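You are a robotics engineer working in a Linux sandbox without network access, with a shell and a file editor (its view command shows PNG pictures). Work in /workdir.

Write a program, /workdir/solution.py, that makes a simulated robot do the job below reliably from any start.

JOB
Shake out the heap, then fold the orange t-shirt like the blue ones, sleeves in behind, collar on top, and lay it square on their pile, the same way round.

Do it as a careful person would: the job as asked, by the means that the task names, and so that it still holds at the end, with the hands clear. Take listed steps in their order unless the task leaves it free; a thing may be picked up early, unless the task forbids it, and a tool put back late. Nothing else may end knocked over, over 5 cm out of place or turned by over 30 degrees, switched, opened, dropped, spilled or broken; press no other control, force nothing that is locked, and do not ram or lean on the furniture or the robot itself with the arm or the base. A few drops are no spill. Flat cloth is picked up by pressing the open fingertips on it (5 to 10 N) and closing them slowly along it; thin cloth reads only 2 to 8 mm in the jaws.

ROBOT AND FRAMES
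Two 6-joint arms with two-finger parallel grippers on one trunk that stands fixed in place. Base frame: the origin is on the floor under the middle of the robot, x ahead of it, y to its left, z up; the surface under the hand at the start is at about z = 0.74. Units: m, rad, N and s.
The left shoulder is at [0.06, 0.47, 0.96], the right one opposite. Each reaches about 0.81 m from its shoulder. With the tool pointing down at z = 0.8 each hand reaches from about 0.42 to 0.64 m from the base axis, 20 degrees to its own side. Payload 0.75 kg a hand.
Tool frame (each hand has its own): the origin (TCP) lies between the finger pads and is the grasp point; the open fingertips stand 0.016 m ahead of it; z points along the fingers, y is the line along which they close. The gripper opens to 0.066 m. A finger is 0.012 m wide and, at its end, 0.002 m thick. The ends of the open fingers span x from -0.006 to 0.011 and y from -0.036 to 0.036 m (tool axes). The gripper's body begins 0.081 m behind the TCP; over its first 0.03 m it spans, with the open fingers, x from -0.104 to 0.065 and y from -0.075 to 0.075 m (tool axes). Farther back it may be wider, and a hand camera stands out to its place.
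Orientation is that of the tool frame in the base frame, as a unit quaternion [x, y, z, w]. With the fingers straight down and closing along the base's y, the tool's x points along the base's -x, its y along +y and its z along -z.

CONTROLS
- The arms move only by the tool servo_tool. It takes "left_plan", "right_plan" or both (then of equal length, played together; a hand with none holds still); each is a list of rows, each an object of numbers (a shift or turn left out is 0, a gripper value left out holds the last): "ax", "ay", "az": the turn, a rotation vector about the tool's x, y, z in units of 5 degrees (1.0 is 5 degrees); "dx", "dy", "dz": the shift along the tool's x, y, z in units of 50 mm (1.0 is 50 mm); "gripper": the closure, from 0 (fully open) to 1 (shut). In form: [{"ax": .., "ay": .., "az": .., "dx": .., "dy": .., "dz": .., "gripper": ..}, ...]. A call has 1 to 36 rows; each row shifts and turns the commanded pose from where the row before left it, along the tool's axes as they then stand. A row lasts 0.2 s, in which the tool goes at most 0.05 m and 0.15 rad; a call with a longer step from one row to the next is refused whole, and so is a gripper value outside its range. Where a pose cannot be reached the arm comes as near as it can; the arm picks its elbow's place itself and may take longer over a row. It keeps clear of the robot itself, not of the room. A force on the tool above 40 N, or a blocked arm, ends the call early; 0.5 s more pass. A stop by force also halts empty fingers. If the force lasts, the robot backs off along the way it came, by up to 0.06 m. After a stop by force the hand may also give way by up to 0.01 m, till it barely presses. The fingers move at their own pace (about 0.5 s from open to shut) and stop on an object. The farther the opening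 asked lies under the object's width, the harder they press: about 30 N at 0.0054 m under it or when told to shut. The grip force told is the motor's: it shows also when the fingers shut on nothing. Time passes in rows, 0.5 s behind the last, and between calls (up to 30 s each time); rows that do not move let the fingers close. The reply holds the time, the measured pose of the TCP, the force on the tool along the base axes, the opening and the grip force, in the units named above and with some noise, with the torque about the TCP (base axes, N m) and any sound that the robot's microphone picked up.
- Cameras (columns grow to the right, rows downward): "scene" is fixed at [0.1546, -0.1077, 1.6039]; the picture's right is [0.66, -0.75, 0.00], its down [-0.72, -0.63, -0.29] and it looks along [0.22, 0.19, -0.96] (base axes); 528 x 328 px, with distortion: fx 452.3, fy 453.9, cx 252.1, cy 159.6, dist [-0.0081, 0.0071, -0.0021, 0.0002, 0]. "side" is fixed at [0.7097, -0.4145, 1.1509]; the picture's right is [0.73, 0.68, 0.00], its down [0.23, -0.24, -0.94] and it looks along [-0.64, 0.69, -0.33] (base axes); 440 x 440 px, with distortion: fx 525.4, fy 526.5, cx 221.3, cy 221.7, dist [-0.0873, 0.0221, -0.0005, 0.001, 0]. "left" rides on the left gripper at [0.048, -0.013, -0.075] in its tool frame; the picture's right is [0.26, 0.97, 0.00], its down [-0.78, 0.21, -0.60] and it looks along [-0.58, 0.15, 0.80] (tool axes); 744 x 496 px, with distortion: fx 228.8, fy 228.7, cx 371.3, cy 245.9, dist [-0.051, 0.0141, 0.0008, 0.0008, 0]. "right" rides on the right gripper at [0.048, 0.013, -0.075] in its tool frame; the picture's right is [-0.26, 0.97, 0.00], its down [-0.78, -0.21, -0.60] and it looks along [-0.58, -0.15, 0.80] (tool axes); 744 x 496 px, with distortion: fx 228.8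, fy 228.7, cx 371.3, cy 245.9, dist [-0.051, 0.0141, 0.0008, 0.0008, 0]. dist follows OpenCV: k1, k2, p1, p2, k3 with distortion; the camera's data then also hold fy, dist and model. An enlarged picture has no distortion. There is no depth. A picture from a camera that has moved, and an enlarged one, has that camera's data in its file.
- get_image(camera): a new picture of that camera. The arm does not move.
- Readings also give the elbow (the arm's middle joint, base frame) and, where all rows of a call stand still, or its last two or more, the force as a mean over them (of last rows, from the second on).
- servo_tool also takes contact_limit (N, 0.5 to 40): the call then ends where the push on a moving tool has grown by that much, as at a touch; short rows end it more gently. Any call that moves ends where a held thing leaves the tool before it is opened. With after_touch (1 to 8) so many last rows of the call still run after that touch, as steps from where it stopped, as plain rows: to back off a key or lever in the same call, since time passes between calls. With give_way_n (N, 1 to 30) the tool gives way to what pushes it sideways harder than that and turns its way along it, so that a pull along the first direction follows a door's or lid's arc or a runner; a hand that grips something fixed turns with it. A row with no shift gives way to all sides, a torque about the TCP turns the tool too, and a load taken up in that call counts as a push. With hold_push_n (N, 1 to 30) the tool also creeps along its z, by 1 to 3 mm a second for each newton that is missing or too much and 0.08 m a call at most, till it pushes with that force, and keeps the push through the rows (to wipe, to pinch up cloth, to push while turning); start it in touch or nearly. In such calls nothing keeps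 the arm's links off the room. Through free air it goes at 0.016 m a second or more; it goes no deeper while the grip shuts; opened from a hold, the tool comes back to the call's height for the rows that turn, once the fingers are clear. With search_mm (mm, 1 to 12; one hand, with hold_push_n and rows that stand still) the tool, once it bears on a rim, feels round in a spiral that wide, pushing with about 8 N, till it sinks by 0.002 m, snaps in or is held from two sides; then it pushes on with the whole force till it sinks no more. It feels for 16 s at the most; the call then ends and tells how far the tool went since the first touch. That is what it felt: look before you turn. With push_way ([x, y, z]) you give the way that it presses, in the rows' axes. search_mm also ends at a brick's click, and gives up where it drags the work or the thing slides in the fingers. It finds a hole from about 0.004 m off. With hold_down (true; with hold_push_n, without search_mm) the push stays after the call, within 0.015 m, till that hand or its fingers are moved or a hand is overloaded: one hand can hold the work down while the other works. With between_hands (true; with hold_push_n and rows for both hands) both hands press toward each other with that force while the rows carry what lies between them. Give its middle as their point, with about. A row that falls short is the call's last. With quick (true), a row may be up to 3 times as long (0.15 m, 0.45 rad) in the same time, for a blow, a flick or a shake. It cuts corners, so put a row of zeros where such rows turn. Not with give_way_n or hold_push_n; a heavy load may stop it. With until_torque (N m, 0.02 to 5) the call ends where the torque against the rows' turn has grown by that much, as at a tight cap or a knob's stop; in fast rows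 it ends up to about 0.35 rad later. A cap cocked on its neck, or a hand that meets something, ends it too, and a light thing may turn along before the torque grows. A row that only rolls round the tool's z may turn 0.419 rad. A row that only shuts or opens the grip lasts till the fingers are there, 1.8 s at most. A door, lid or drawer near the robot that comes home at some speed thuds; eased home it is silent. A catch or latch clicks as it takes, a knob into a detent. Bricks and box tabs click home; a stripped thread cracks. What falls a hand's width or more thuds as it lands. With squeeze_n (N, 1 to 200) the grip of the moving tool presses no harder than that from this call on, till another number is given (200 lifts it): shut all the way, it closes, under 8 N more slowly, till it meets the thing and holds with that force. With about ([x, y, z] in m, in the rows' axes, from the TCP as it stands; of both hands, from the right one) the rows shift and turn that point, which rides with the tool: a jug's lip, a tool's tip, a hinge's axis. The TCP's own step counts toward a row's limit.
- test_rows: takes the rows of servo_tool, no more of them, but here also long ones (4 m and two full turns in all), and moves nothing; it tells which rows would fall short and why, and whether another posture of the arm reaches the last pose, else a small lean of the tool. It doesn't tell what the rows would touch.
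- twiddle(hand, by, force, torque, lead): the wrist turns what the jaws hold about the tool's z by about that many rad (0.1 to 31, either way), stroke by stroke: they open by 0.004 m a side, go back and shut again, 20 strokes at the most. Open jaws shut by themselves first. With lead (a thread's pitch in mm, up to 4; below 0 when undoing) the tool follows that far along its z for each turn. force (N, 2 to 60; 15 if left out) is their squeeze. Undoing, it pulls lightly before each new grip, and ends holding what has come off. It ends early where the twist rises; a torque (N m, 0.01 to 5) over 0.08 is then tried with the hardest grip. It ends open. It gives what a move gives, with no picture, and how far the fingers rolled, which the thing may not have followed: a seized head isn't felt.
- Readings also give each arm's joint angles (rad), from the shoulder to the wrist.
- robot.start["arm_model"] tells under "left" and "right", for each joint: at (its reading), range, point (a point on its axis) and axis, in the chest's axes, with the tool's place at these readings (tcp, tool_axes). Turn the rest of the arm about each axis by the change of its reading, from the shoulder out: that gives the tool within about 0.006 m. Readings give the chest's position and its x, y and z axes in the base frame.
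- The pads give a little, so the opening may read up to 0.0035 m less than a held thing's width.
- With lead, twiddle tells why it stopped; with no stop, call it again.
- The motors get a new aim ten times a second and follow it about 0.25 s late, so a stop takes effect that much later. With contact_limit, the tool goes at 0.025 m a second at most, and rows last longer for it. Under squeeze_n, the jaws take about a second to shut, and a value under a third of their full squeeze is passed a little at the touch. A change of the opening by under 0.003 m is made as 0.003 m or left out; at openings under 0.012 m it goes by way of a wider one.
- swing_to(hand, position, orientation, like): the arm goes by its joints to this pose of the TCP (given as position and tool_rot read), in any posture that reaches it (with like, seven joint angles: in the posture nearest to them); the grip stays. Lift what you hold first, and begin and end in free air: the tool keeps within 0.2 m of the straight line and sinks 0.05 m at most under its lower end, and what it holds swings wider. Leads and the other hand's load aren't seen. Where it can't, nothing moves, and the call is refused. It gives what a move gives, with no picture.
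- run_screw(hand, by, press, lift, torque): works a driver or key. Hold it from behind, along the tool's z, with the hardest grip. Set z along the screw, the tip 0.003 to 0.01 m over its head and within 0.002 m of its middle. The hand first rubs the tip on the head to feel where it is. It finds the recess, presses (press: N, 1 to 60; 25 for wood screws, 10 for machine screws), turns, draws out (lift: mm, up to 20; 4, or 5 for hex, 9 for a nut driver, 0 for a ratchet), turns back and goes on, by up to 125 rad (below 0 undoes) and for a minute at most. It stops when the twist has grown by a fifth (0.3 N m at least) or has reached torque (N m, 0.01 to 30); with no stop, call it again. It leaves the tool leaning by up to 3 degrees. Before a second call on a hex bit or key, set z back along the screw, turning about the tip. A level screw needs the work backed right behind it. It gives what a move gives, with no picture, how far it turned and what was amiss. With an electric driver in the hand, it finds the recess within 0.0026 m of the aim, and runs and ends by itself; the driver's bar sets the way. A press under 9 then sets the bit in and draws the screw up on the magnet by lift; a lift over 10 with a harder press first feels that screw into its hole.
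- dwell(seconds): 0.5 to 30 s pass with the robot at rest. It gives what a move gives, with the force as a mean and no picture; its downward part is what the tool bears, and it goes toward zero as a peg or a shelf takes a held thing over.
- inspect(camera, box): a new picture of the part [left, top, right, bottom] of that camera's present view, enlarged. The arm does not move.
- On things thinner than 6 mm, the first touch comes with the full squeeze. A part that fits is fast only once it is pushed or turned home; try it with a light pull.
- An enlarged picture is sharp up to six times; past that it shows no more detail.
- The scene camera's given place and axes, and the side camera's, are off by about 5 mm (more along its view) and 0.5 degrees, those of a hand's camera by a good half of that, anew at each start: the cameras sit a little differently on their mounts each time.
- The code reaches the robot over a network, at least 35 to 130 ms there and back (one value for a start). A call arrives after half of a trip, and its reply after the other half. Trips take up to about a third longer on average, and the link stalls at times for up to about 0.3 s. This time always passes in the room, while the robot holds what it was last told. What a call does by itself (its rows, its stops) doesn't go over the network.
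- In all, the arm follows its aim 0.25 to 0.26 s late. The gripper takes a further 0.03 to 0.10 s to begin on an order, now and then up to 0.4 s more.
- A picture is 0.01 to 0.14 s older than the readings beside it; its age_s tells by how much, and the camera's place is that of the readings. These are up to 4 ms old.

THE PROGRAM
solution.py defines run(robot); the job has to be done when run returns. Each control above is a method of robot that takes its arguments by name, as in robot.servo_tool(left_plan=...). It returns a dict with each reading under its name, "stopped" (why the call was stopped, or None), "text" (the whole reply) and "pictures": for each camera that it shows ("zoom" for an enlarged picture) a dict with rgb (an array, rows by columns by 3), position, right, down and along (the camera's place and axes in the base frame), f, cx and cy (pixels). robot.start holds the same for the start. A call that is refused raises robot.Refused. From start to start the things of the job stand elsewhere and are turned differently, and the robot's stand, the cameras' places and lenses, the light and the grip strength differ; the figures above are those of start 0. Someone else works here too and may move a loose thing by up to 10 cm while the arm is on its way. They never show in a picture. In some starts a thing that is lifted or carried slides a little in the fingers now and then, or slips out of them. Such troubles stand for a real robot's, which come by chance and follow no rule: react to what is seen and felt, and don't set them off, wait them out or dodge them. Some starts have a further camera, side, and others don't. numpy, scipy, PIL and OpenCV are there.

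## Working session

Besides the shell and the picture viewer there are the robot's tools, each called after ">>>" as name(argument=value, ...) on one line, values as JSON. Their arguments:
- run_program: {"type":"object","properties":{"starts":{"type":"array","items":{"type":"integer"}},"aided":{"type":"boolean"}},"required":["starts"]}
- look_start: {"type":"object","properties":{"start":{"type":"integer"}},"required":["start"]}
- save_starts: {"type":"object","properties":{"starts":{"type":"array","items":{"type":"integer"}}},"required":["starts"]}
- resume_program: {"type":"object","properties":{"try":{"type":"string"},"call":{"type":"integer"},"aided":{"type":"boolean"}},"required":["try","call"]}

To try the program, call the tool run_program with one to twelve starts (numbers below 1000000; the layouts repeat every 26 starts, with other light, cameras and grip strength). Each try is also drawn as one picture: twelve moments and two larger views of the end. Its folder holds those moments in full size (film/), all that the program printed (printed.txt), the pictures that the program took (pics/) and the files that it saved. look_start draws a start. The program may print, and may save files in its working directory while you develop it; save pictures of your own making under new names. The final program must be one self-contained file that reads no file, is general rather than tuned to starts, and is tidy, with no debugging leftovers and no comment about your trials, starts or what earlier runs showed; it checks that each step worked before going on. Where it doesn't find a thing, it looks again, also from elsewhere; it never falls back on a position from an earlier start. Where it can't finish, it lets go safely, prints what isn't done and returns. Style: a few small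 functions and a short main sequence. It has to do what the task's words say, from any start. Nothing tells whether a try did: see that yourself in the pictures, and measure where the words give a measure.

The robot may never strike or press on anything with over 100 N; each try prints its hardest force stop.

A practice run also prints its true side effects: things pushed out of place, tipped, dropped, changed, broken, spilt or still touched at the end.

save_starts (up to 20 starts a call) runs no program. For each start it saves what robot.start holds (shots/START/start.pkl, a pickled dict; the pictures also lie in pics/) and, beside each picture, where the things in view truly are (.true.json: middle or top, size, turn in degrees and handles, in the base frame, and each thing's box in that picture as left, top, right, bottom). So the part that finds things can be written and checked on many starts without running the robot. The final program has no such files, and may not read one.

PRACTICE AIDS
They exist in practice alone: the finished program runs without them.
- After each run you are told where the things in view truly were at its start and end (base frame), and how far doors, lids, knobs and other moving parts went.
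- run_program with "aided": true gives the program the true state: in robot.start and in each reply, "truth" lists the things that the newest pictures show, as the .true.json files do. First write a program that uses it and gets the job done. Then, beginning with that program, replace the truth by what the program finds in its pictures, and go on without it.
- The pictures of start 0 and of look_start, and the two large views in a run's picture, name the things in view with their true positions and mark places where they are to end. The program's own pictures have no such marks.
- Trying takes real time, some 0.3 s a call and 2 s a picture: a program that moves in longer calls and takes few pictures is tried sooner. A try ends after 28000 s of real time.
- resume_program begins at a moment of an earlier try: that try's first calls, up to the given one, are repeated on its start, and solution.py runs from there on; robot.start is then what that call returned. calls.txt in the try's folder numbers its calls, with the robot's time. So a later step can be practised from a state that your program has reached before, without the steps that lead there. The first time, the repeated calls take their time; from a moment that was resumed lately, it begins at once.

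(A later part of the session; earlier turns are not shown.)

>>> run_program(starts=[89,90,91,92,93,94,96,97,98,99,100,101])

```text
start 89: the program ran to its end; ended at 547 s after 391 calls; force stops 0; side effects: none; picture: runs/067_start89/film.png
truly, at the start (base frame, m): orange t-shirt middle [0.326, 0.001, 0.774], its own corners (two of the hem, then the upper outer ends) [[0.256, 0.001, 0.742], [0.313, 0.0, 0.741], [0.354, -0.092, 0.741], [0.265, 0.083, 0.745]], the middle of its top edge [0.418, -0.004, 0.742], 21% lying open; folded blue t-shirt middle [0.413, -0.558, 0.779], turned -89.0 degrees; folded blue t-shirt middle [0.423, -0.554, 0.758], turned -91.0 degrees; pile board middle [0.418, -0.553, 0.744], turned -90.0 degrees
truly, at the end (base frame, m): orange t-shirt middle [0.397, -0.558, 0.804], its own corners (two of the hem, then the upper outer ends) [[0.476, -0.5, 0.793], [0.473, -0.601, 0.794], [0.406, -0.535, 0.801], [0.375, -0.511, 0.814]], the middle of its top edge [0.529, -0.567, 0.788], 29% lying open; folded blue t-shirt middle [0.41, -0.56, 0.779], turned -89.0 degrees; folded blue t-shirt middle [0.422, -0.554, 0.758], turned -91.0 degrees; pile board middle [0.418, -0.553, 0.744], turned -90.0 degrees
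While squaring it with the pile: the shirt has not got onto the pile.
While spreading it and folding its first side in: the left hand cannot get at [ 0.55 -0.06].

start 90: the program ran to its end; ended at 286 s after 214 calls; force stops 2, the hardest at 40 N; side effects: none; picture: runs/067_start90/film.png
truly, at the start (base frame, m): orange t-shirt middle [0.347, -0.174, 0.774], its own corners (two of the hem, then the upper outer ends) [[0.277, -0.174, 0.742], [0.334, -0.175, 0.741], [0.375, -0.268, 0.741], [0.287, -0.092, 0.745]], the middle of its top edge [0.439, -0.179, 0.742], 21% lying open; folded blue t-shirt middle [0.419, -0.616, 0.779], turned -89.0 degrees; folded blue t-shirt middle [0.429, -0.612, 0.758], turned -92.0 degrees; pile board middle [0.424, -0.612, 0.744], turned -90.0 degrees
truly, at the end (base frame, m): orange t-shirt middle [0.408, -0.606, 0.805], its own corners (two of the hem, then the upper outer ends) [[0.499, -0.534, 0.794], [0.485, -0.624, 0.796], [0.463, -0.677, 0.801], [0.359, -0.565, 0.812]], the middle of its top edge [0.531, -0.614, 0.791], 27% lying open; folded blue t-shirt middle [0.419, -0.62, 0.779], turned -89.0 degrees
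The shirt lies folded on the pile.

start 91: the program ran to its end; ended at 234 s after 174 calls; force stops 0; side effects: none; picture: runs/067_start91/film.png
truly, at the start (base frame, m): orange t-shirt middle [0.39, -0.108, 0.774], its own corners (two of the hem, then the upper outer ends) [[0.322, -0.118, 0.742], [0.377, -0.111, 0.741], [0.432, -0.196, 0.741], [0.319, -0.036, 0.745]], the middle of its top edge [0.482, -0.1, 0.742], 21% lying open; folded blue t-shirt middle [0.451, -0.563, 0.779], turned -89.0 degrees; folded blue t-shirt middle [0.461, -0.559, 0.758], turned -91.0 degrees; pile board middle [0.456, -0.558, 0.744], turned -90.0 degrees
truly, at the end (base frame, m): orange t-shirt middle [0.45, -0.563, 0.802], its own corners (two of the hem, then the upper outer ends) [[0.536, -0.55, 0.801], [0.528, -0.574, 0.795], [0.51, -0.526, 0.805], [0.444, -0.536, 0.805]], the middle of its top edge [0.558, -0.576, 0.792], 27% lying open; folded blue t-shirt middle [0.477, -0.58, 0.779], turned -90.0 degrees; folded blue t-shirt middle [0.489, -0.574, 0.758], turned -91.0 degrees
The shirt lies folded on the pile.

start 92: the program ran to its end; ended at 228 s after 169 calls; force stops 0; side effects: none; picture: runs/067_start92/film.png
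truly, at the start (base frame, m): orange t-shirt middle [0.398, 0.003, 0.774], its own corners (two of the hem, then the upper outer ends) [[0.328, 0.0, 0.742], [0.384, 0.001, 0.741], [0.43, -0.09, 0.741], [0.334, 0.082, 0.745]], the middle of its top edge [0.49, 0.001, 0.742], 21% lying open; folded blue t-shirt middle [0.463, -0.458, 0.779], turned -89.0 degrees; folded blue t-shirt middle [0.473, -0.453, 0.758], turned -91.0 degrees; pile board middle [0.468, -0.453, 0.744], turned -90.0 degrees
truly, at the end (base frame, m): orange t-shirt middle [0.46, -0.449, 0.803], its own corners (two of the hem, then the upper outer ends) [[0.559, -0.411, 0.799], [0.569, -0.461, 0.794], [0.506, -0.448, 0.803], [0.419, -0.437, 0.805]], the middle of its top edge [0.569, -0.459, 0.804], 25% lying open; folded blue t-shirt middle [0.472, -0.456, 0.779], turned -89.0 degrees; folded blue t-shirt middle [0.482, -0.453, 0.758], turned -92.0 degrees; pile board middle [0.477, -0.452, 0.744], turned -91.0 degrees
The shirt lies folded on the pile.

start 93: the program ran to its end; ended at 343 s after 227 calls; force stops 0; side effects: none; picture: runs/067_start93/film.png
truly, at the start (base frame, m): orange t-shirt middle [0.447, 0.0, 0.774], its own corners (two of the hem, then the upper outer ends) [[0.377, 0.002, 0.742], [0.434, 0.0, 0.741], [0.473, -0.094, 0.741], [0.389, 0.083, 0.745]], the middle of its top edge [0.538, -0.008, 0.742], 21% lying open; folded blue t-shirt middle [0.501, -0.507, 0.779], turned -93.0 degrees; folded blue t-shirt middle [0.511, -0.506, 0.758], turned -96.0 degrees; pile board middle [0.507, -0.502, 0.744], turned -94.0 degrees
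truly, at the end (base frame, m): orange t-shirt middle [0.467, 0.165, 0.748], its own corners (two of the hem, then the upper outer ends) [[0.394, -0.073, 0.751], [0.56, -0.007, 0.751], [0.533, 0.315, 0.741], [0.526, 0.225, 0.769]], the middle of its top edge [0.362, 0.351, 0.748], 67% lying open; folded blue t-shirt middle [0.501, -0.507, 0.779], turned -93.0 degrees; folded blue t-shirt middle [0.511, -0.506, 0.758], turned -96.0 degrees; pile board middle [0.507, -0.502, 0.744], turned -94.0 degrees
While folding its second side in: the shirt is not where it should be.
While spreading it and folding its first side in: the shirt has not fallen open.
While spreading it and folding its first side in: the shirt has not fallen open.
While spreading it and folding its first side in: the shirt has not fallen open.
While spreading it and folding its first side in: the shirt has not fallen open.
Not done: spreading it and folding its first side in; folding its second side in; turning it; folding it in half; laying it on the pile; squaring it with the pile.

start 94: the program ran to its end; ended at 540 s after 363 calls; force stops 0; side effects: try tee is still touched; picture: runs/067_start94/film.png
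truly, at the start (base frame, m): orange t-shirt middle [0.388, -0.018, 0.774], its own corners (two of the hem, then the upper outer ends) [[0.319, -0.027, 0.742], [0.375, -0.02, 0.741], [0.429, -0.107, 0.741], [0.318, 0.055, 0.745]], the middle of its top edge [0.48, -0.011, 0.742], 21% lying open; folded blue t-shirt middle [0.451, -0.463, 0.779], turned -90.0 degrees
truly, at the end (base frame, m): orange t-shirt middle [0.555, -0.053, 0.757], its own corners (two of the hem, then the upper outer ends) [[0.634, -0.001, 0.746], [0.625, -0.064, 0.744], [0.587, -0.007, 0.763], [0.512, -0.018, 0.757]], the middle of its top edge [0.665, -0.043, 0.781], 26% lying open; folded blue t-shirt middle [0.461, -0.46, 0.758], turned -92.0 degrees; pile board middle [0.457, -0.458, 0.744], turned -91.0 degrees; folded blue t-shirt middle [0.451, -0.463, 0.779], turned -90.0 degrees
While squaring it with the pile: the shirt does not lie square on the pile.
While shaking the shirt out: the right hand cannot get at [0.4  0.24].
While shaking the shirt out: the right hand cannot get at [0.38 0.23].

start 96: the program ran to its end; ended at 277 s after 204 calls; force stops 3, the hardest at 43 N; side effects: none; picture: runs/067_start96/film.png
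truly, at the start (base frame, m): orange t-shirt middle [0.351, 0.042, 0.774], its own corners (two of the hem, then the upper outer ends) [[0.281, 0.043, 0.742], [0.338, 0.042, 0.741], [0.378, -0.052, 0.741], [0.292, 0.124, 0.745]], the middle of its top edge [0.443, 0.036, 0.742], 21% lying open; folded blue t-shirt middle [0.408, -0.513, 0.779], turned -93.0 degrees
truly, at the end (base frame, m): orange t-shirt middle [0.402, -0.512, 0.804], its own corners (two of the hem, then the upper outer ends) [[0.505, -0.498, 0.8], [0.504, -0.519, 0.795], [0.415, -0.52, 0.813], [0.379, -0.512, 0.809]], the middle of its top edge [0.507, -0.506, 0.807], 25% lying open; folded blue t-shirt middle [0.418, -0.512, 0.779], turned -93.0 degrees; folded blue t-shirt middle [0.428, -0.512, 0.758], turned -96.0 degrees; pile board middle [0.423, -0.507, 0.744], turned -94.0 degrees
The shirt lies folded on the pile.

start 97: the program ran to its end; ended at 286 s after 220 calls; force stops 0; side effects: none; picture: runs/067_start97/film.png
truly, at the start (base frame, m): orange t-shirt middle [0.381, -0.089, 0.774], its own corners (two of the hem, then the upper outer ends) [[0.313, -0.076, 0.742], [0.368, -0.087, 0.741], [0.39, -0.187, 0.741], [0.339, 0.003, 0.745]], the middle of its top edge [0.47, -0.113, 0.742], 21% lying open
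truly, at the end (base frame, m): orange t-shirt middle [0.45, -0.505, 0.803], its own corners (two of the hem, then the upper outer ends) [[0.535, -0.478, 0.799], [0.529, -0.515, 0.795], [0.495, -0.455, 0.804], [0.4, -0.424, 0.795]], the middle of its top edge [0.567, -0.508, 0.791], 28% lying open; folded blue t-shirt middle [0.463, -0.508, 0.779], turned -89.0 degrees; folded blue t-shirt middle [0.473, -0.504, 0.758], turned -91.0 degrees; pile board middle [0.468, -0.503, 0.744], turned -90.0 degrees
While spreading it and folding its first side in: the left hand cannot get at [ 0.59 -0.03].
The shirt lies folded on the pile.

start 98: the program ran to its end; ended at 215 s after 150 calls; force stops 0; side effects: none; picture: runs/067_start98/film.png
truly, at the start (base frame, m): orange t-shirt middle [0.39, -0.036, 0.774], its own corners (two of the hem, then the upper outer ends) [[0.321, -0.026, 0.742], [0.377, -0.034, 0.741], [0.405, -0.132, 0.741], [0.342, 0.054, 0.745]], the middle of its top edge [0.48, -0.054, 0.742], 21% lying open; folded blue t-shirt middle [0.463, -0.558, 0.779], turned -89.0 degrees
truly, at the end (base frame, m): orange t-shirt middle [0.447, -0.563, 0.804], its own corners (two of the hem, then the upper outer ends) [[0.509, -0.503, 0.799], [0.503, -0.541, 0.795], [0.448, -0.587, 0.799], [0.421, -0.549, 0.798]], the middle of its top edge [0.573, -0.571, 0.791], 29% lying open; folded blue t-shirt middle [0.461, -0.559, 0.779], turned -89.0 degrees; folded blue t-shirt middle [0.473, -0.554, 0.758], turned -91.0 degrees; pile board middle [0.468, -0.553, 0.744], turned -90.0 degrees
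The shirt lies folded on the pile.

start 99: the program ran to its end; ended at 209 s after 152 calls; force stops 0; side effects: none; picture: runs/067_start99/film.png
truly, at the start (base frame, m): orange t-shirt middle [0.389, -0.037, 0.774], its own corners (two of the hem, then the upper outer ends) [[0.32, -0.046, 0.742], [0.376, -0.039, 0.741], [0.429, -0.127, 0.741], [0.32, 0.037, 0.745]], the middle of its top edge [0.481, -0.031, 0.742], 21% lying open
truly, at the end (base frame, m): orange t-shirt middle [0.458, -0.55, 0.802], its own corners (two of the hem, then the upper outer ends) [[0.546, -0.496, 0.8], [0.547, -0.541, 0.795], [0.5, -0.523, 0.812], [0.415, -0.494, 0.806]], the middle of its top edge [0.57, -0.55, 0.792], 28% lying open; folded blue t-shirt middle [0.46, -0.56, 0.779], turned -89.0 degrees; folded blue t-shirt middle [0.472, -0.554, 0.758], turned -91.0 degrees; pile board middle [0.468, -0.553, 0.744], turned -90.0 degrees
The shirt lies folded on the pile.

start 100: the program ran to its end; ended at 521 s after 372 calls; force stops 0; side effects: none; picture: runs/067_start100/film.png
truly, at the start (base frame, m): orange t-shirt middle [0.399, -0.031, 0.774], its own corners (two of the hem, then the upper outer ends) [[0.329, -0.034, 0.742], [0.385, -0.033, 0.741], [0.43, -0.124, 0.741], [0.336, 0.048, 0.745]], the middle of its top edge [0.491, -0.034, 0.742], 21% lying open; folded blue t-shirt middle [0.453, -0.458, 0.779], turned -92.0 degrees
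truly, at the end (base frame, m): orange t-shirt middle [0.435, -0.444, 0.803], its own corners (two of the hem, then the upper outer ends) [[0.533, -0.418, 0.799], [0.514, -0.468, 0.794], [0.44, -0.423, 0.798], [0.419, -0.417, 0.808]], the middle of its top edge [0.546, -0.437, 0.796], 27% lying open; folded blue t-shirt middle [0.453, -0.458, 0.779], turned -92.0 degrees; folded blue t-shirt middle [0.463, -0.458, 0.758], turned -95.0 degrees; pile board middle [0.459, -0.454, 0.744], turned -94.0 degrees
While spreading it and folding its first side in: the shirt has not fallen open.
While folding it in half: the sides are not folded in neatly.
While spreading it and folding its first side in: the shirt has not fallen open.
While shaking the shirt out: the right hand cannot get at [0.41 0.21].

start 101: the program ran to its end; ended at 202 s after 151 calls; force stops 0; side effects: none; picture: runs/067_start101/film.png
truly, at the start (base frame, m): orange t-shirt middle [0.32, -0.081, 0.774], its own corners (two of the hem, then the upper outer ends) [[0.251, -0.089, 0.742], [0.307, -0.083, 0.741], [0.359, -0.171, 0.741], [0.252, -0.006, 0.745]], the middle of its top edge [0.412, -0.076, 0.742], 21% lying open
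truly, at the end (base frame, m): orange t-shirt middle [0.402, -0.508, 0.802], its own corners (two of the hem, then the upper outer ends) [[0.505, -0.489, 0.799], [0.499, -0.499, 0.795], [0.446, -0.491, 0.809], [0.385, -0.513, 0.804]], the middle of its top edge [0.505, -0.5, 0.808], 27% lying open; folded blue t-shirt middle [0.416, -0.509, 0.779], turned -87.0 degrees; folded blue t-shirt middle [0.427, -0.504, 0.758], turned -90.0 degrees; pile board middle [0.421, -0.504, 0.744], turned -89.0 degrees
The shirt lies folded on the pile.
```

```bash
cd /workdir; ./sum 067 'STEP clear|TROUBLE|!!|^END|^nudge|^first|GUARD|^flank|^hem|^strip|^packet|^fits|^spread|^bare|^lead|^drift' | sed 's/array//g' | cut -c1-120 | awk '/start100/,/start93/' | head -170; ./snaps 067 end 400
```

```text
== /workdir/runs/067_start100
STEP clear_pile 2 t=2
flank 0.61 0.95 123 [-0.109 -0.011]
TROUBLE the right hand has not got the hem's corner
flank 0.44 0.0 47 [0.323 0.04 ]
TROUBLE the shirt has not fallen open
STEP clear_pile 52 t=72
hem 0.67 134 [ 0.53 -0.03]
flank 0.92 1.0 48 [0.131 0.007]
lead [0.2   0.345]
spread [ 0.495 -0.216] 107 0.94 True [([-0.144,  0.363]), ([-0.144,  0.007])]
TROUBLE the shirt does not lie flat on its face
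flank 0.91 0.74 105 [-0.082 -0.127]
lead [0.197 0.345]
spread [ 0.476 -0.244] 100 0.89 False [([-0.166,  0.361]), ([-0.12,  0.02])]
fits [1.   0.98 0.78] 0.006 [-0.079 -0.085]
fits [1.   0.98 0.78] 0.006 [-0.079 -0.085]
strip [0.453, -0.047, 102.059, 0.171, 0.457, 0.905]
strip [0.482, -0.069, 182.261, 0.168, 0.476, 0.888]
TROUBLE the sides are not folded in neatly
STEP clear_pile 160 t=224
hem 0.85 91 [ 0.7  -0.14]
flank 0.56 0.53 103 [-0.037 -0.005]
TROUBLE the shirt has not fallen open
STEP clear_pile 211 t=293
hem 0.76 64 [ 0.39 -0.13]
TROUBLE the right hand cannot get at [0.41 0.21]
STEP clear_pile 227 t=322
flank 0.99 1.0 48 [0.102 0.024]
lead [0.202 0.351]
spread [ 0.445 -0.259] 97 0.9 False [([-0.156,  0.359]), ([-0.091,  0.025])]
fits [1.   0.98 0.61] 0.004 [-0.069 -0.079]
fits [1.   0.98 0.63] 0.004 [-0.069 -0.078]
strip [0.43, -0.054, 99.368, 0.173, 0.448, 0.908]
strip [0.473, -0.072, 180.537, 0.169, 0.459, 0.906]
drift [0.    0.018] [-4.5 -0.2 -0.4]
packet [0.569, -0.096, -15.779, 0.211, 0.223, 0.825]
packet [0.751, -0.248, -2.832, 0.206, 0.22, 0.824]
first 0.362 aside 0.038 askew -2.2 yaw -2.6
GUARD
== /workdir/runs/067_start101
STEP clear_pile 2 t=2
flank 0.99 1.0 47 [0.122 0.03 ]
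lead [0.2   0.346]
spread [ 0.437 -0.24 ] 100 0.91 False [([-0.129,  0.358]), ([-0.085,  0.006])]
fits [1.  1.  0.9] 0.004 [-0.073 -0.086]
fits [1.  1.  0.9] 0.004 [-0.072 -0.085]
strip [0.407, -0.031, 102.573, 0.168, 0.436, 0.908]
strip [0.44, -0.044, 180.347, 0.163, 0.448, 0.915]
drift [-0.005  0.01 ] [-0.2  3.3 -0.6]
packet [0.539, -0.041, 0.157, 0.205, 0.225, 0.833]
packet [0.696, -0.272, -0.224, 0.202, 0.225, 0.837]
first 0.371 aside 0.031 askew -3.7 yaw -0.2
END [0.405, -0.513, 3.073, 0.205, 0.222, 0.842] off [-0.001 -0.006] turn -0.4 edges 0.014
bare 0.0
== /workdir/runs/067_start89
STEP clear_pile 2 t=2
flank 0.95 1.0 43 [0.119 0.021]
lead [0.2   0.348]
spread [ 0.478 -0.248] 103 0.83 False [([-0.148,  0.38 ]), ([-0.122,  0.022])]
fits [0.96 0.98 0.57] 0.004 [-0.078 -0.076]
fits [1.   0.98 0.57] 0.004 [-0.078 -0.075]
strip [0.441, -0.045, 104.651, 0.169, 0.437, 0.907]
strip [0.452, -0.072, 176.396, 0.166, 0.443, 0.907]
drift [ 0.01  -0.007] [-0.2 -0.4  2.9]
packet [0.547, -0.061, -10.507, 0.206, 0.235, 0.807]
packet [0.693, -0.325, -4.403, 0.21, 0.232, 0.787]
first 0.373 aside 0.065 askew -4.6 yaw -3.4
END [0.43, -0.577, -10.626, 0.221, 0.231, 0.768] off [0.017 0.027] turn -10.8 edges 0.029
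TROUBLE the shirt has not got onto the pile
STEP clear_pile 150 t=210
flank 0.98 1.0 43 [0.115 0.041]
TROUBLE the left hand cannot get at [ 0.55 -0.06]
STEP clear_pile 213 t=310
hem 0.85 108 [ 0.57 -0.1 ]
flank 0.79 0.95 109 [-0.045  0.033]
TROUBLE the right hand has not got the hem's corner
flank 0.86 1.0 110 [ 0.057 -0.196]
lead [0.203 0.352]
spread [ 0.478 -0.25 ] 98 0.91 True [([-0.18 ,  0.371]), ([-0.123,  0.011])]
TROUBLE the shirt does not lie flat on its face
flank 0.9 0.74 97 [-0.042 -0.1  ]
lead [0.197 0.342]
spread [ 0.449 -0.229] 100 0.8 False [([-0.14 ,  0.341]), ([-0.097,  0.003])]
fits [1.   0.52 0.86] 0.004 [-0.066 -0.062]
fits [1.   0.55 0.86] 0.004 [-0.066 -0.063]
strip [0.436, -0.018, 106.988, 0.184, 0.44, 0.872]
strip [0.447, -0.073, 176.303, 0.178, 0.438, 0.877]
drift [ 0.01  -0.005] [-0.4 -1.5  3. ]
packet [0.549, -0.079, -5.735, 0.193, 0.224, 0.903]
packet [0.69, -0.324, -0.707, 0.19, 0.223, 0.897]
first 0.373 aside 0.057 askew -2.0 yaw -5.0
END [0.414, -0.557, 6.171, 0.197, 0.226, 0.868] off [-0.003  0.011] turn 4.9 edges 0.010
nudge yaw -4.4 [ 0.059 -0.11 ] [-0.005 -0.016]
GUARD
== /workdir/runs/067_start90
STEP clear_pile 2 t=2
19 [pinch<take_tip] t=25.8 !! stopped in row 2 (right hand): the force on the tool passed its limit at 40 N (the reading
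35 [shake_out<persist] t=51.5 !! stopped in row 5 (left hand): the force on the tool passed its limit at 40 N (the readi
TROUBLE stopped in row 5 (left hand): the force on the tool passed its limit at 40 N (the readings are from after the st
hem 0.56 120 [ 0.55 -0.01]
flank 0.69 0.95 64 [0.09  0.047]
TROUBLE the right hand has not got the hem's corner
flank 0.75 0.74 75 [ 0.262 -0.063]
lead [0.197 0.341]
spread [ 0.487 -0.221] 109 0.78 True [([-0.128,  0.374]), ([-0.132,  0.011])]
TROUBLE the shirt does not lie flat on its face
flank 0.73 0.42 104 [-0.073 -0.122]
lead [0.178 0.348]
spread [ 0.481 -0.23 ] 108 0.81 False [([-0.108,  0.377]), ([-0.124,  0.013])]
fits [1.   0.5  0.61] 0.004 [-0.1  -0.06]
fits [1.   0.52 0.63] 0.004 [-0.099 -0.06 ]
strip [0.432, -0.023, 112.521, 0.183, 0.453, 0.877]
strip [0.466, -0.059, 176.492, 0.181, 0.455, 0.856]
drift [0.012 0.012] [-4.2  0.4  0.4]
packet [0.554, -0.085, -0.329, 0.197, 0.23, 0.826]
packet [0.696, -0.388, -6.301, 0.194, 0.227, 0.826]
first 0.364 aside 0.059 askew -7.1 yaw -0.4
END [0.4, -0.6, 16.264, 0.195, 0.228, 0.817] off [-0.023 -0.009] turn 15.5 edges 0.034
nudge yaw -14.3 [0.091 0.074] [ 0.046 -0.008]
END [0.416, -0.614, 0.078, 0.205, 0.225, 0.822] off [-0.009  0.007] turn -0.7 edges 0.016
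bare 0.0
== /workdir/runs/067_start91
STEP clear_pile 2 t=2
flank 0.48 0.74 63 [0.126 0.023]
lead [0.196 0.342]
spread [ 0.468 -0.256] 96 0.95 False [([-0.178,  0.357]), ([-0.113,  0.025])]
fits [1.   0.98 0.98] 0.01 [-0.076 -0.086]
fits [1.   0.98 0.98] 0.01 [-0.076 -0.086]
strip [0.446, -0.046, 98.533, 0.168, 0.435, 0.907]
strip [0.475, -0.071, 180.025, 0.165, 0.452, 0.901]
drift [-0.     0.002] [ 0.5 -1.3  0.4]
packet [0.558, -0.055, 2.546, 0.204, 0.23, 0.823]
packet [0.744, -0.333, -0.597, 0.2, 0.229, 0.832]
first 0.372 aside 0.042 askew -0.9 yaw -4.3
END [0.455, -0.566, 5.354, 0.208, 0.236, 0.804] off [0.004 0.005] turn 5.0 edges 0.006
nudge yaw -2.9 [-0.087 -0.078] [-0.011  0.001]
END [0.451, -0.557, 1.683, 0.214, 0.233, 0.801] off [-0.006  0.001] turn 1.4 edges 0.019
nudge yaw -0.9 [0.092 0.   ] [ 0.006 -0.003]
END [0.456, -0.568, 1.957, 0.212, 0.229, 0.798] off [0.005 0.006] turn 1.6 edges 0.012
bare 0.013
== /workdir/runs/067_start92
STEP clear_pile 2 t=2
flank 0.89 1.0 44 [0.129 0.02 ]
lead [0.2   0.347]
spread [ 0.466 -0.235] 104 0.67 False [([-0.134,  0.369]), ([-0.112,  0.012])]
fits [1.   0.95 0.98] 0.005 [-0.079 -0.077]
fits [1.   0.95 0.98] 0.005 [-0.08  -0.078]
strip [0.42, -0.026, 106.241, 0.165, 0.441, 0.902]
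strip [0.469, -0.053, 182.371, 0.172, 0.45, 0.875]
drift [-0.002 -0.   ] [0.9 1.6 0.2]
packet [0.537, -0.039, 0.736, 0.196, 0.222, 0.87]
packet [0.749, -0.229, -0.849, 0.197, 0.226, 0.845]
first 0.375 aside 0.039 askew -2.1 yaw -2.7
END [0.447, -0.459, 5.929, 0.197, 0.221, 0.868] off [ 0.003 -0.01 ] turn 4.7 edges 0.013
nudge yaw -4.1 [-0.059  0.099] [0.004 0.015]
END [0.469, -0.45, 0.051, 0.193, 0.225, 0.864] off [-0.006  0.012] turn -1.2 edges 0.012
bare 0.0
== /workdir/runs/067_start93
```

View /workdir/t.png

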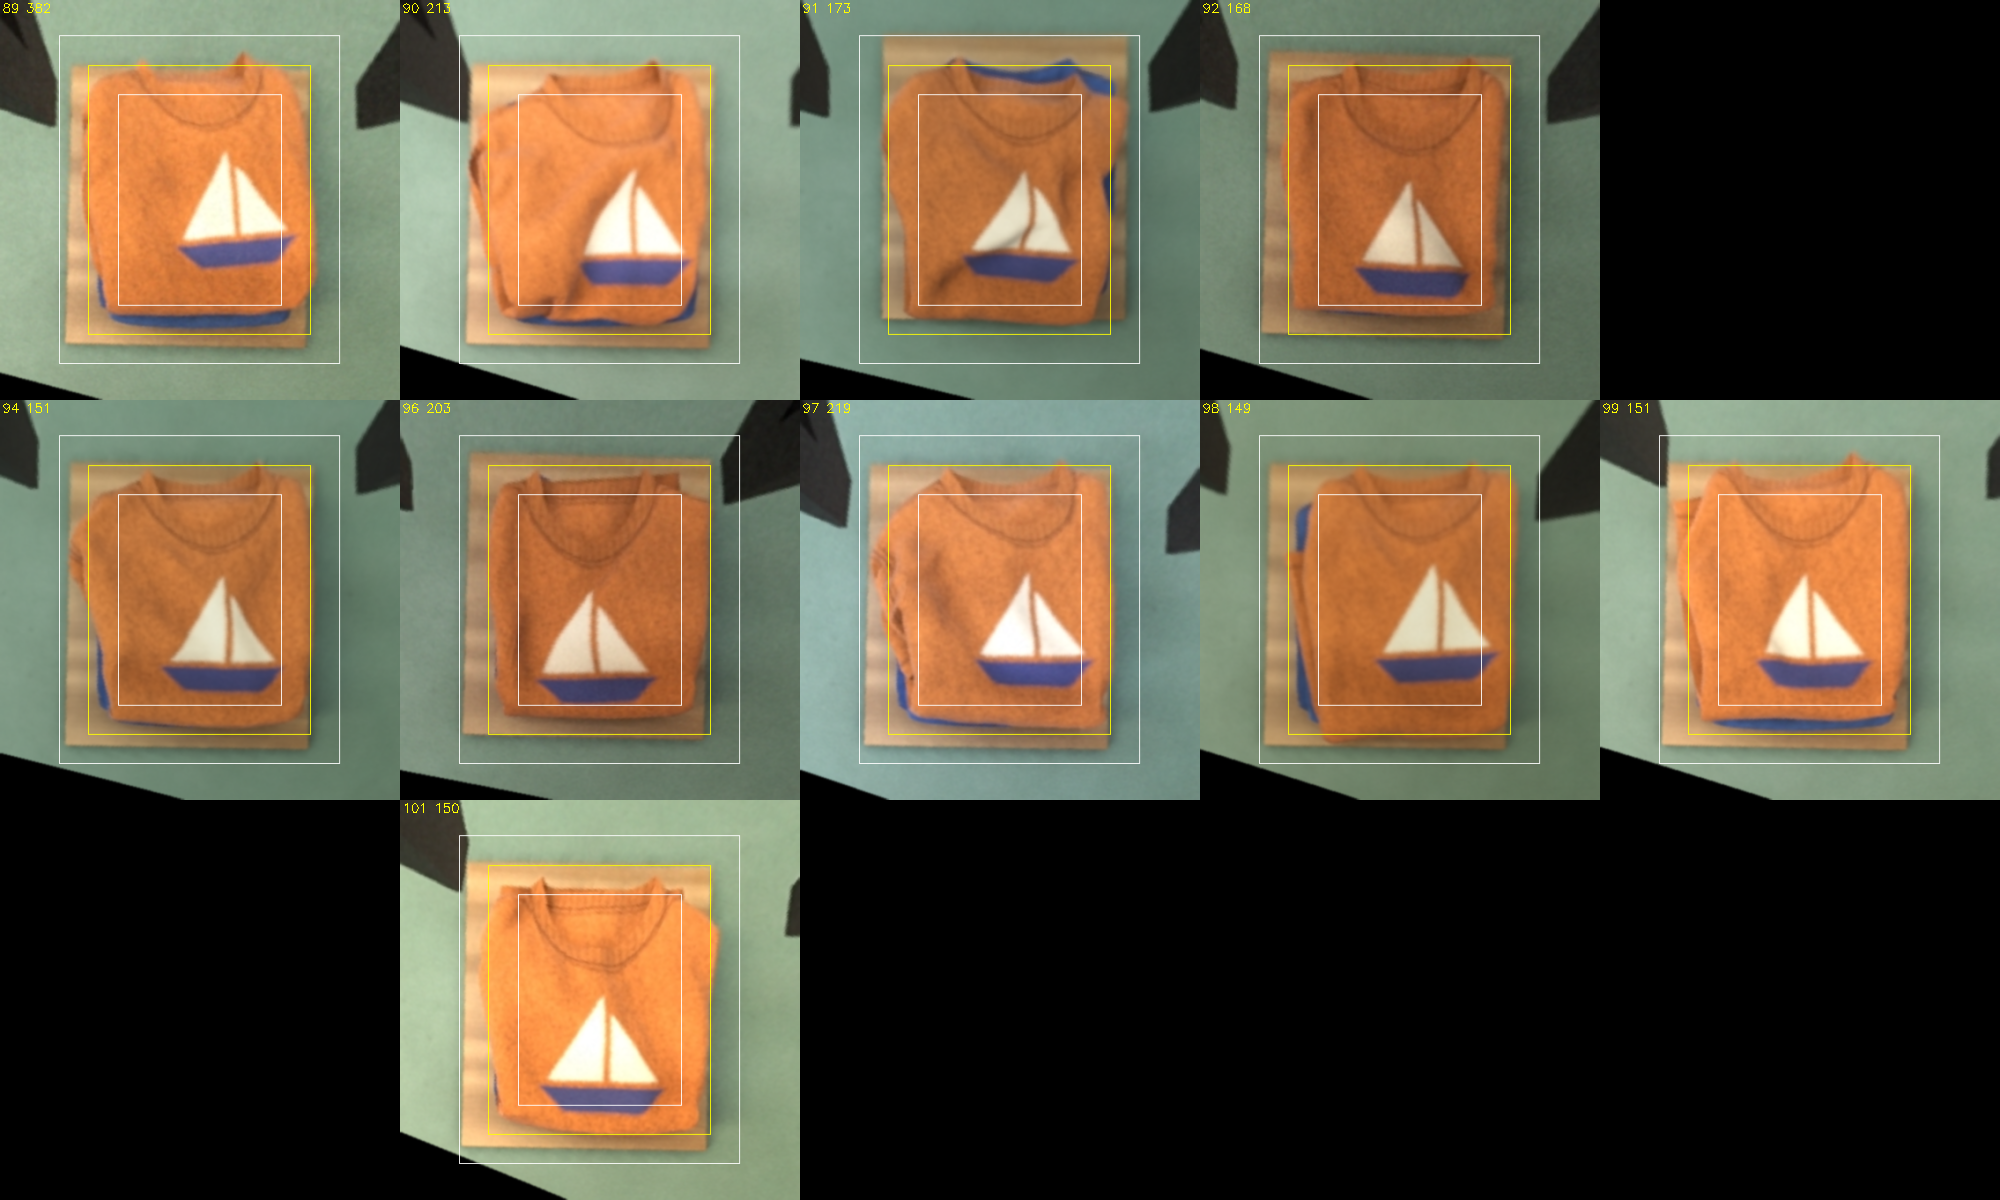

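```bash
cd /workdir; ./sum 067 'STEP clear|TROUBLE|!!|^END|^nudge|^first|GUARD|^flank|^hem|^strip|^packet|^fits|^spread|^bare|^lead|^drift' | sed 's/array//g' | cut -c1-120 | awk '/start93/,/xxx/' | head -150; ./snaps 067 smooth:0,strip:0,strip:1,half:0,packet:0 200
```

```text
== /workdir/runs/067_start93
STEP clear_pile 2 t=2
flank 0.91 0.84 44 [0.123 0.025]
lead [0.197 0.342]
spread [ 0.494 -0.243] 101 0.84 False [([-0.151,  0.369]), ([-0.11 ,  0.009])]
fits [0.96 1.   0.47] 0.004 [-0.068 -0.094]
fits [1.   1.   0.47] 0.004 [-0.068 -0.094]
TROUBLE the shirt is not where it should be
STEP clear_pile 74 t=110
hem 1.0 97 [ 0.64 -0.23]
flank 0.56 0.95 62 [0.134 0.072]
lead [0.2   0.348]
spread [ 0.502 -0.161] 96 0.52 False [([-0.201,  0.25 ]), ([-0.129, -0.06 ])]
TROUBLE the shirt does not lie flat on its face
flank 0.68 0.89 30 [0.32  0.045]
TROUBLE the shirt has not fallen open
STEP clear_pile 125 t=186
hem 0.86 89 [ 0.64 -0.14]
flank 0.67 0.32 97 [-0.017  0.011]
TROUBLE the shirt has not fallen open
STEP clear_pile 162 t=237
hem 0.77 99 [ 0.54 -0.03]
flank 0.59 1.0 35 [0.202 0.164]
TROUBLE the shirt has not fallen open
STEP clear_pile 195 t=293
hem 0.56 90 [ 0.51 -0.1 ]
flank 0.51 0.89 29 [0.135 0.077]
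TROUBLE the shirt has not fallen open
== /workdir/runs/067_start94
STEP clear_pile 2 t=2
flank 0.98 1.0 44 [0.124 0.021]
lead [0.2   0.348]
spread [ 0.457 -0.225] 104 0.94 False [([-0.134,  0.348]), ([-0.104,  0.008])]
fits [1.   1.   0.98] 0.004 [-0.071 -0.079]
fits [1.   1.   0.98] 0.004 [-0.071 -0.079]
strip [0.421, -0.025, 102.988, 0.169, 0.445, 0.902]
strip [0.473, -0.056, 181.347, 0.168, 0.456, 0.896]
drift [ 0. -0.] [ 0.9  0.5 -0. ]
packet [0.55, -0.047, 5.924, 0.203, 0.221, 0.829]
packet [0.753, -0.232, -1.706, 0.2, 0.219, 0.835]
first 0.380 aside 0.040 askew -1.0 yaw -3.8
END [0.45, -0.458, 5.487, 0.212, 0.229, 0.804] off [-0.003 -0.   ] turn 6.2 edges 0.016
bare 0.0
TROUBLE the shirt does not lie square on the pile
STEP clear_pile 152 t=210
TROUBLE the right hand cannot get at [0.4  0.24]
STEP clear_pile 181 t=261
TROUBLE the right hand cannot get at [0.38 0.23]
STEP clear_pile 201 t=294
flank 0.74 0.79 116 [-0.107 -0.001]
TROUBLE the right hand has not got the hem's corner
flank 0.83 0.84 124 [-0.109 -0.195]
lead [0.2   0.347]
spread [ 0.42  -0.247] 93 0.71 False [([-0.153,  0.346]), ([-0.066,  0.   ])]
fits [1.   0.4  0.86] 0.003 [-0.061 -0.082]
TROUBLE the shirt does not lie flat on its face
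flank 0.69 0.84 93 [ 0.021 -0.117]
lead [0.2   0.346]
spread [ 0.461 -0.229] 101 0.95 True [([-0.15 ,  0.345]), ([-0.108,  0.009])]
TROUBLE the shirt does not lie flat on its face
flank 0.99 1.0 101 [-0.046 -0.123]
lead [0.2   0.351]
spread [ 0.47  -0.233] 104 0.94 False [([-0.145,  0.361]), ([-0.116,  0.015])]
fits [1.   0.95 0.84] 0.005 [-0.073 -0.074]
fits [1.   0.95 0.84] 0.005 [-0.072 -0.074]
strip [0.436, -0.024, 108.344, 0.173, 0.449, 0.915]
strip [0.47, -0.062, 182.555, 0.168, 0.459, 0.902]
GUARD
== /workdir/runs/067_start96
STEP clear_pile 2 t=2
flank 0.96 1.0 42 [0.13  0.029]
lead [0.2   0.348]
spread [ 0.447 -0.217] 107 0.93 False [([-0.101,  0.344]), ([-0.1  ,  0.003])]
fits [1.   0.98 0.96] 0.003 [-0.078 -0.082]
fits [1.   0.98 0.96] 0.003 [-0.078 -0.082]
strip [0.396, -0.014, 105.841, 0.165, 0.439, 0.911]
strip [0.439, -0.048, 181.618, 0.163, 0.443, 0.908]
drift [-0.005 -0.01 ] [3.9 1.  0.3]
packet [0.545, -0.032, 5.67, 0.187, 0.22, 0.863]
packet [0.721, -0.309, -5.607, 0.185, 0.221, 0.872]
first 0.380 aside 0.037 askew -1.8 yaw -2.7
END [0.41, -0.525, -0.534, 0.178, 0.222, 0.892] off [0.017 0.005] turn 3.3 edges 0.020
nudge yaw -3.1 [-0.088 -0.036] [-0.019 -0.001]
153 [pinch<nudge] t=222.2 !! stopped in row 4 (right hand): the force on the tool passed its limit at 42 N (the readings
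TROUBLE stopped in row 4 (right hand): the force on the tool passed its limit at 42 N (the readings are from after the s
END [0.411, -0.526, -0.848, 0.18, 0.225, 0.878] off [0.018 0.006] turn 3.0 edges 0.021
nudge yaw -2.7 [-0.086 -0.036] [-0.02  -0.003]
163 [pinch<nudge] t=232.9 !! stopped in row 4 (right hand): the force on the tool passed its limit at 42 N (the readings
TROUBLE stopped in row 4 (right hand): the force on the tool passed its limit at 42 N (the readings are from after the s
END [0.412, -0.528, -0.431, 0.178, 0.222, 0.89] off [0.02  0.008] turn 3.4 edges 0.023
nudge yaw -2.8 [-0.085 -0.036] [-0.022 -0.004]
173 [pinch<nudge] t=243.9 !! stopped in row 4 (right hand): the force on the tool passed its limit at 43 N (the readings
TROUBLE stopped in row 4 (right hand): the force on the tool passed its limit at 43 N (the readings are from after the s
END [0.414, -0.528, -0.813, 0.178, 0.224, 0.875] off [0.02  0.009] turn 3.0 edges 0.024
nudge yaw -2.3 [-0.085 -0.036] [-0.022 -0.005]
END [0.413, -0.519, -6.608, 0.191, 0.219, 0.874] off [0.011 0.008] turn -2.8 edges 0.015
nudge yaw 2.0 [-0.087 -0.035] [-0.01  -0.011]
END [0.409, -0.508, -3.846, 0.193, 0.215, 0.88] off [0.    0.003] turn 0.0 edges 0.009
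bare 0.0
== /workdir/runs/067_start97
STEP clear_pile 2 t=2
flank 0.94 1.0 40 [0.11  0.052]
TROUBLE the left hand cannot get at [ 0.59 -0.03]
STEP clear_pile 48 t=69
hem 0.86 104 [ 0.6  -0.07]
flank 0.89 1.0 81 [0.041 0.025]
TROUBLE the right hand has not got the hem's corner
flank 0.94 1.0 86 [ 0.183 -0.142]
lead [0.201 0.349]
spread [ 0.46  -0.243] 98 0.85 True [([-0.166,  0.358]), ([-0.106,  0.006])]
TROUBLE the shirt does not lie flat on its face
flank 0.89 0.58 97 [-0.032 -0.112]
lead [0.192 0.339]
spread [ 0.453 -0.247] 101 0.8 False [([-0.13 ,  0.366]), ([-0.1  ,  0.018])]
fits [1.   1.   0.63] 0.002 [-0.077 -0.085]
fits [1.   1.   0.63] 0.002 [-0.077 -0.085]
strip [0.42, -0.04, 101.915, 0.174, 0.447, 0.897]
strip [0.461, -0.06, 176.94, 0.173, 0.445, 0.901]
drift [0.008 0.   ] [0.4 1.7 3.6]
packet [0.543, -0.062, -3.011, 0.196, 0.227, 0.835]
packet [0.731, -0.27, 0.11, 0.193, 0.22, 0.857]
first 0.382 aside 0.056 askew -1.8 yaw -5.0
END [0.449, -0.505, 6.083, 0.211, 0.233, 0.797] off [-0.005  0.001] turn 4.2 edges 0.014
bare 0.006
== /workdir/runs/067_start98
STEP clear_pile 2 t=2
flank 0.98 1.0 44 [0.122 0.013]
lead [0.2   0.348]
spread [ 0.462 -0.219] 102 0.94 False [([-0.145,  0.333]), ([-0.112,  0.001])]
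fits [1. 1. 1.] 0.008 [-0.067 -0.076]
fits [1. 1. 1.] 0.008 [-0.067 -0.076]
strip [0.439, -0.013, 100.965, 0.17, 0.441, 0.919]
strip [0.503, -0.06, 181.124, 0.165, 0.456, 0.921]
drift [-0.003 -0.002] [2.  2.3 0.4]
packet [0.558, -0.051, -3.053, 0.182, 0.241, 0.856]
packet [0.756, -0.327, 0.798, 0.181, 0.238, 0.857]
first 0.380 aside 0.029 askew -0.2 yaw -3.3
END [0.455, -0.556, 1.247, 0.199, 0.24, 0.84] off [ 0.002 -0.004] turn 0.2 edges 0.009
bare 0.009
== /workdir/runs/067_start99
STEP clear_pile 2 t=2
flank 0.99 1.0 43 [0.127 0.007]
lead [0.2   0.348]
spread [ 0.473 -0.215] 107 0.91 False [([-0.127,  0.356]), ([-0.123,  0.   ])]
fits [1.   1.   0.69] 0.006 [-0.073 -0.078]
fits [1.   1.   0.65] 0.006 [-0.072 -0.079]
strip [0.422, -0.011, 108.038, 0.17, 0.441, 0.9]
strip [0.481, -0.056, 182.177, 0.172, 0.445, 0.892]
drift [0.003 0.006] [-1.1 -1.9  0.5]
packet [0.556, -0.038, 17.9, 0.19, 0.226, 0.865]
```

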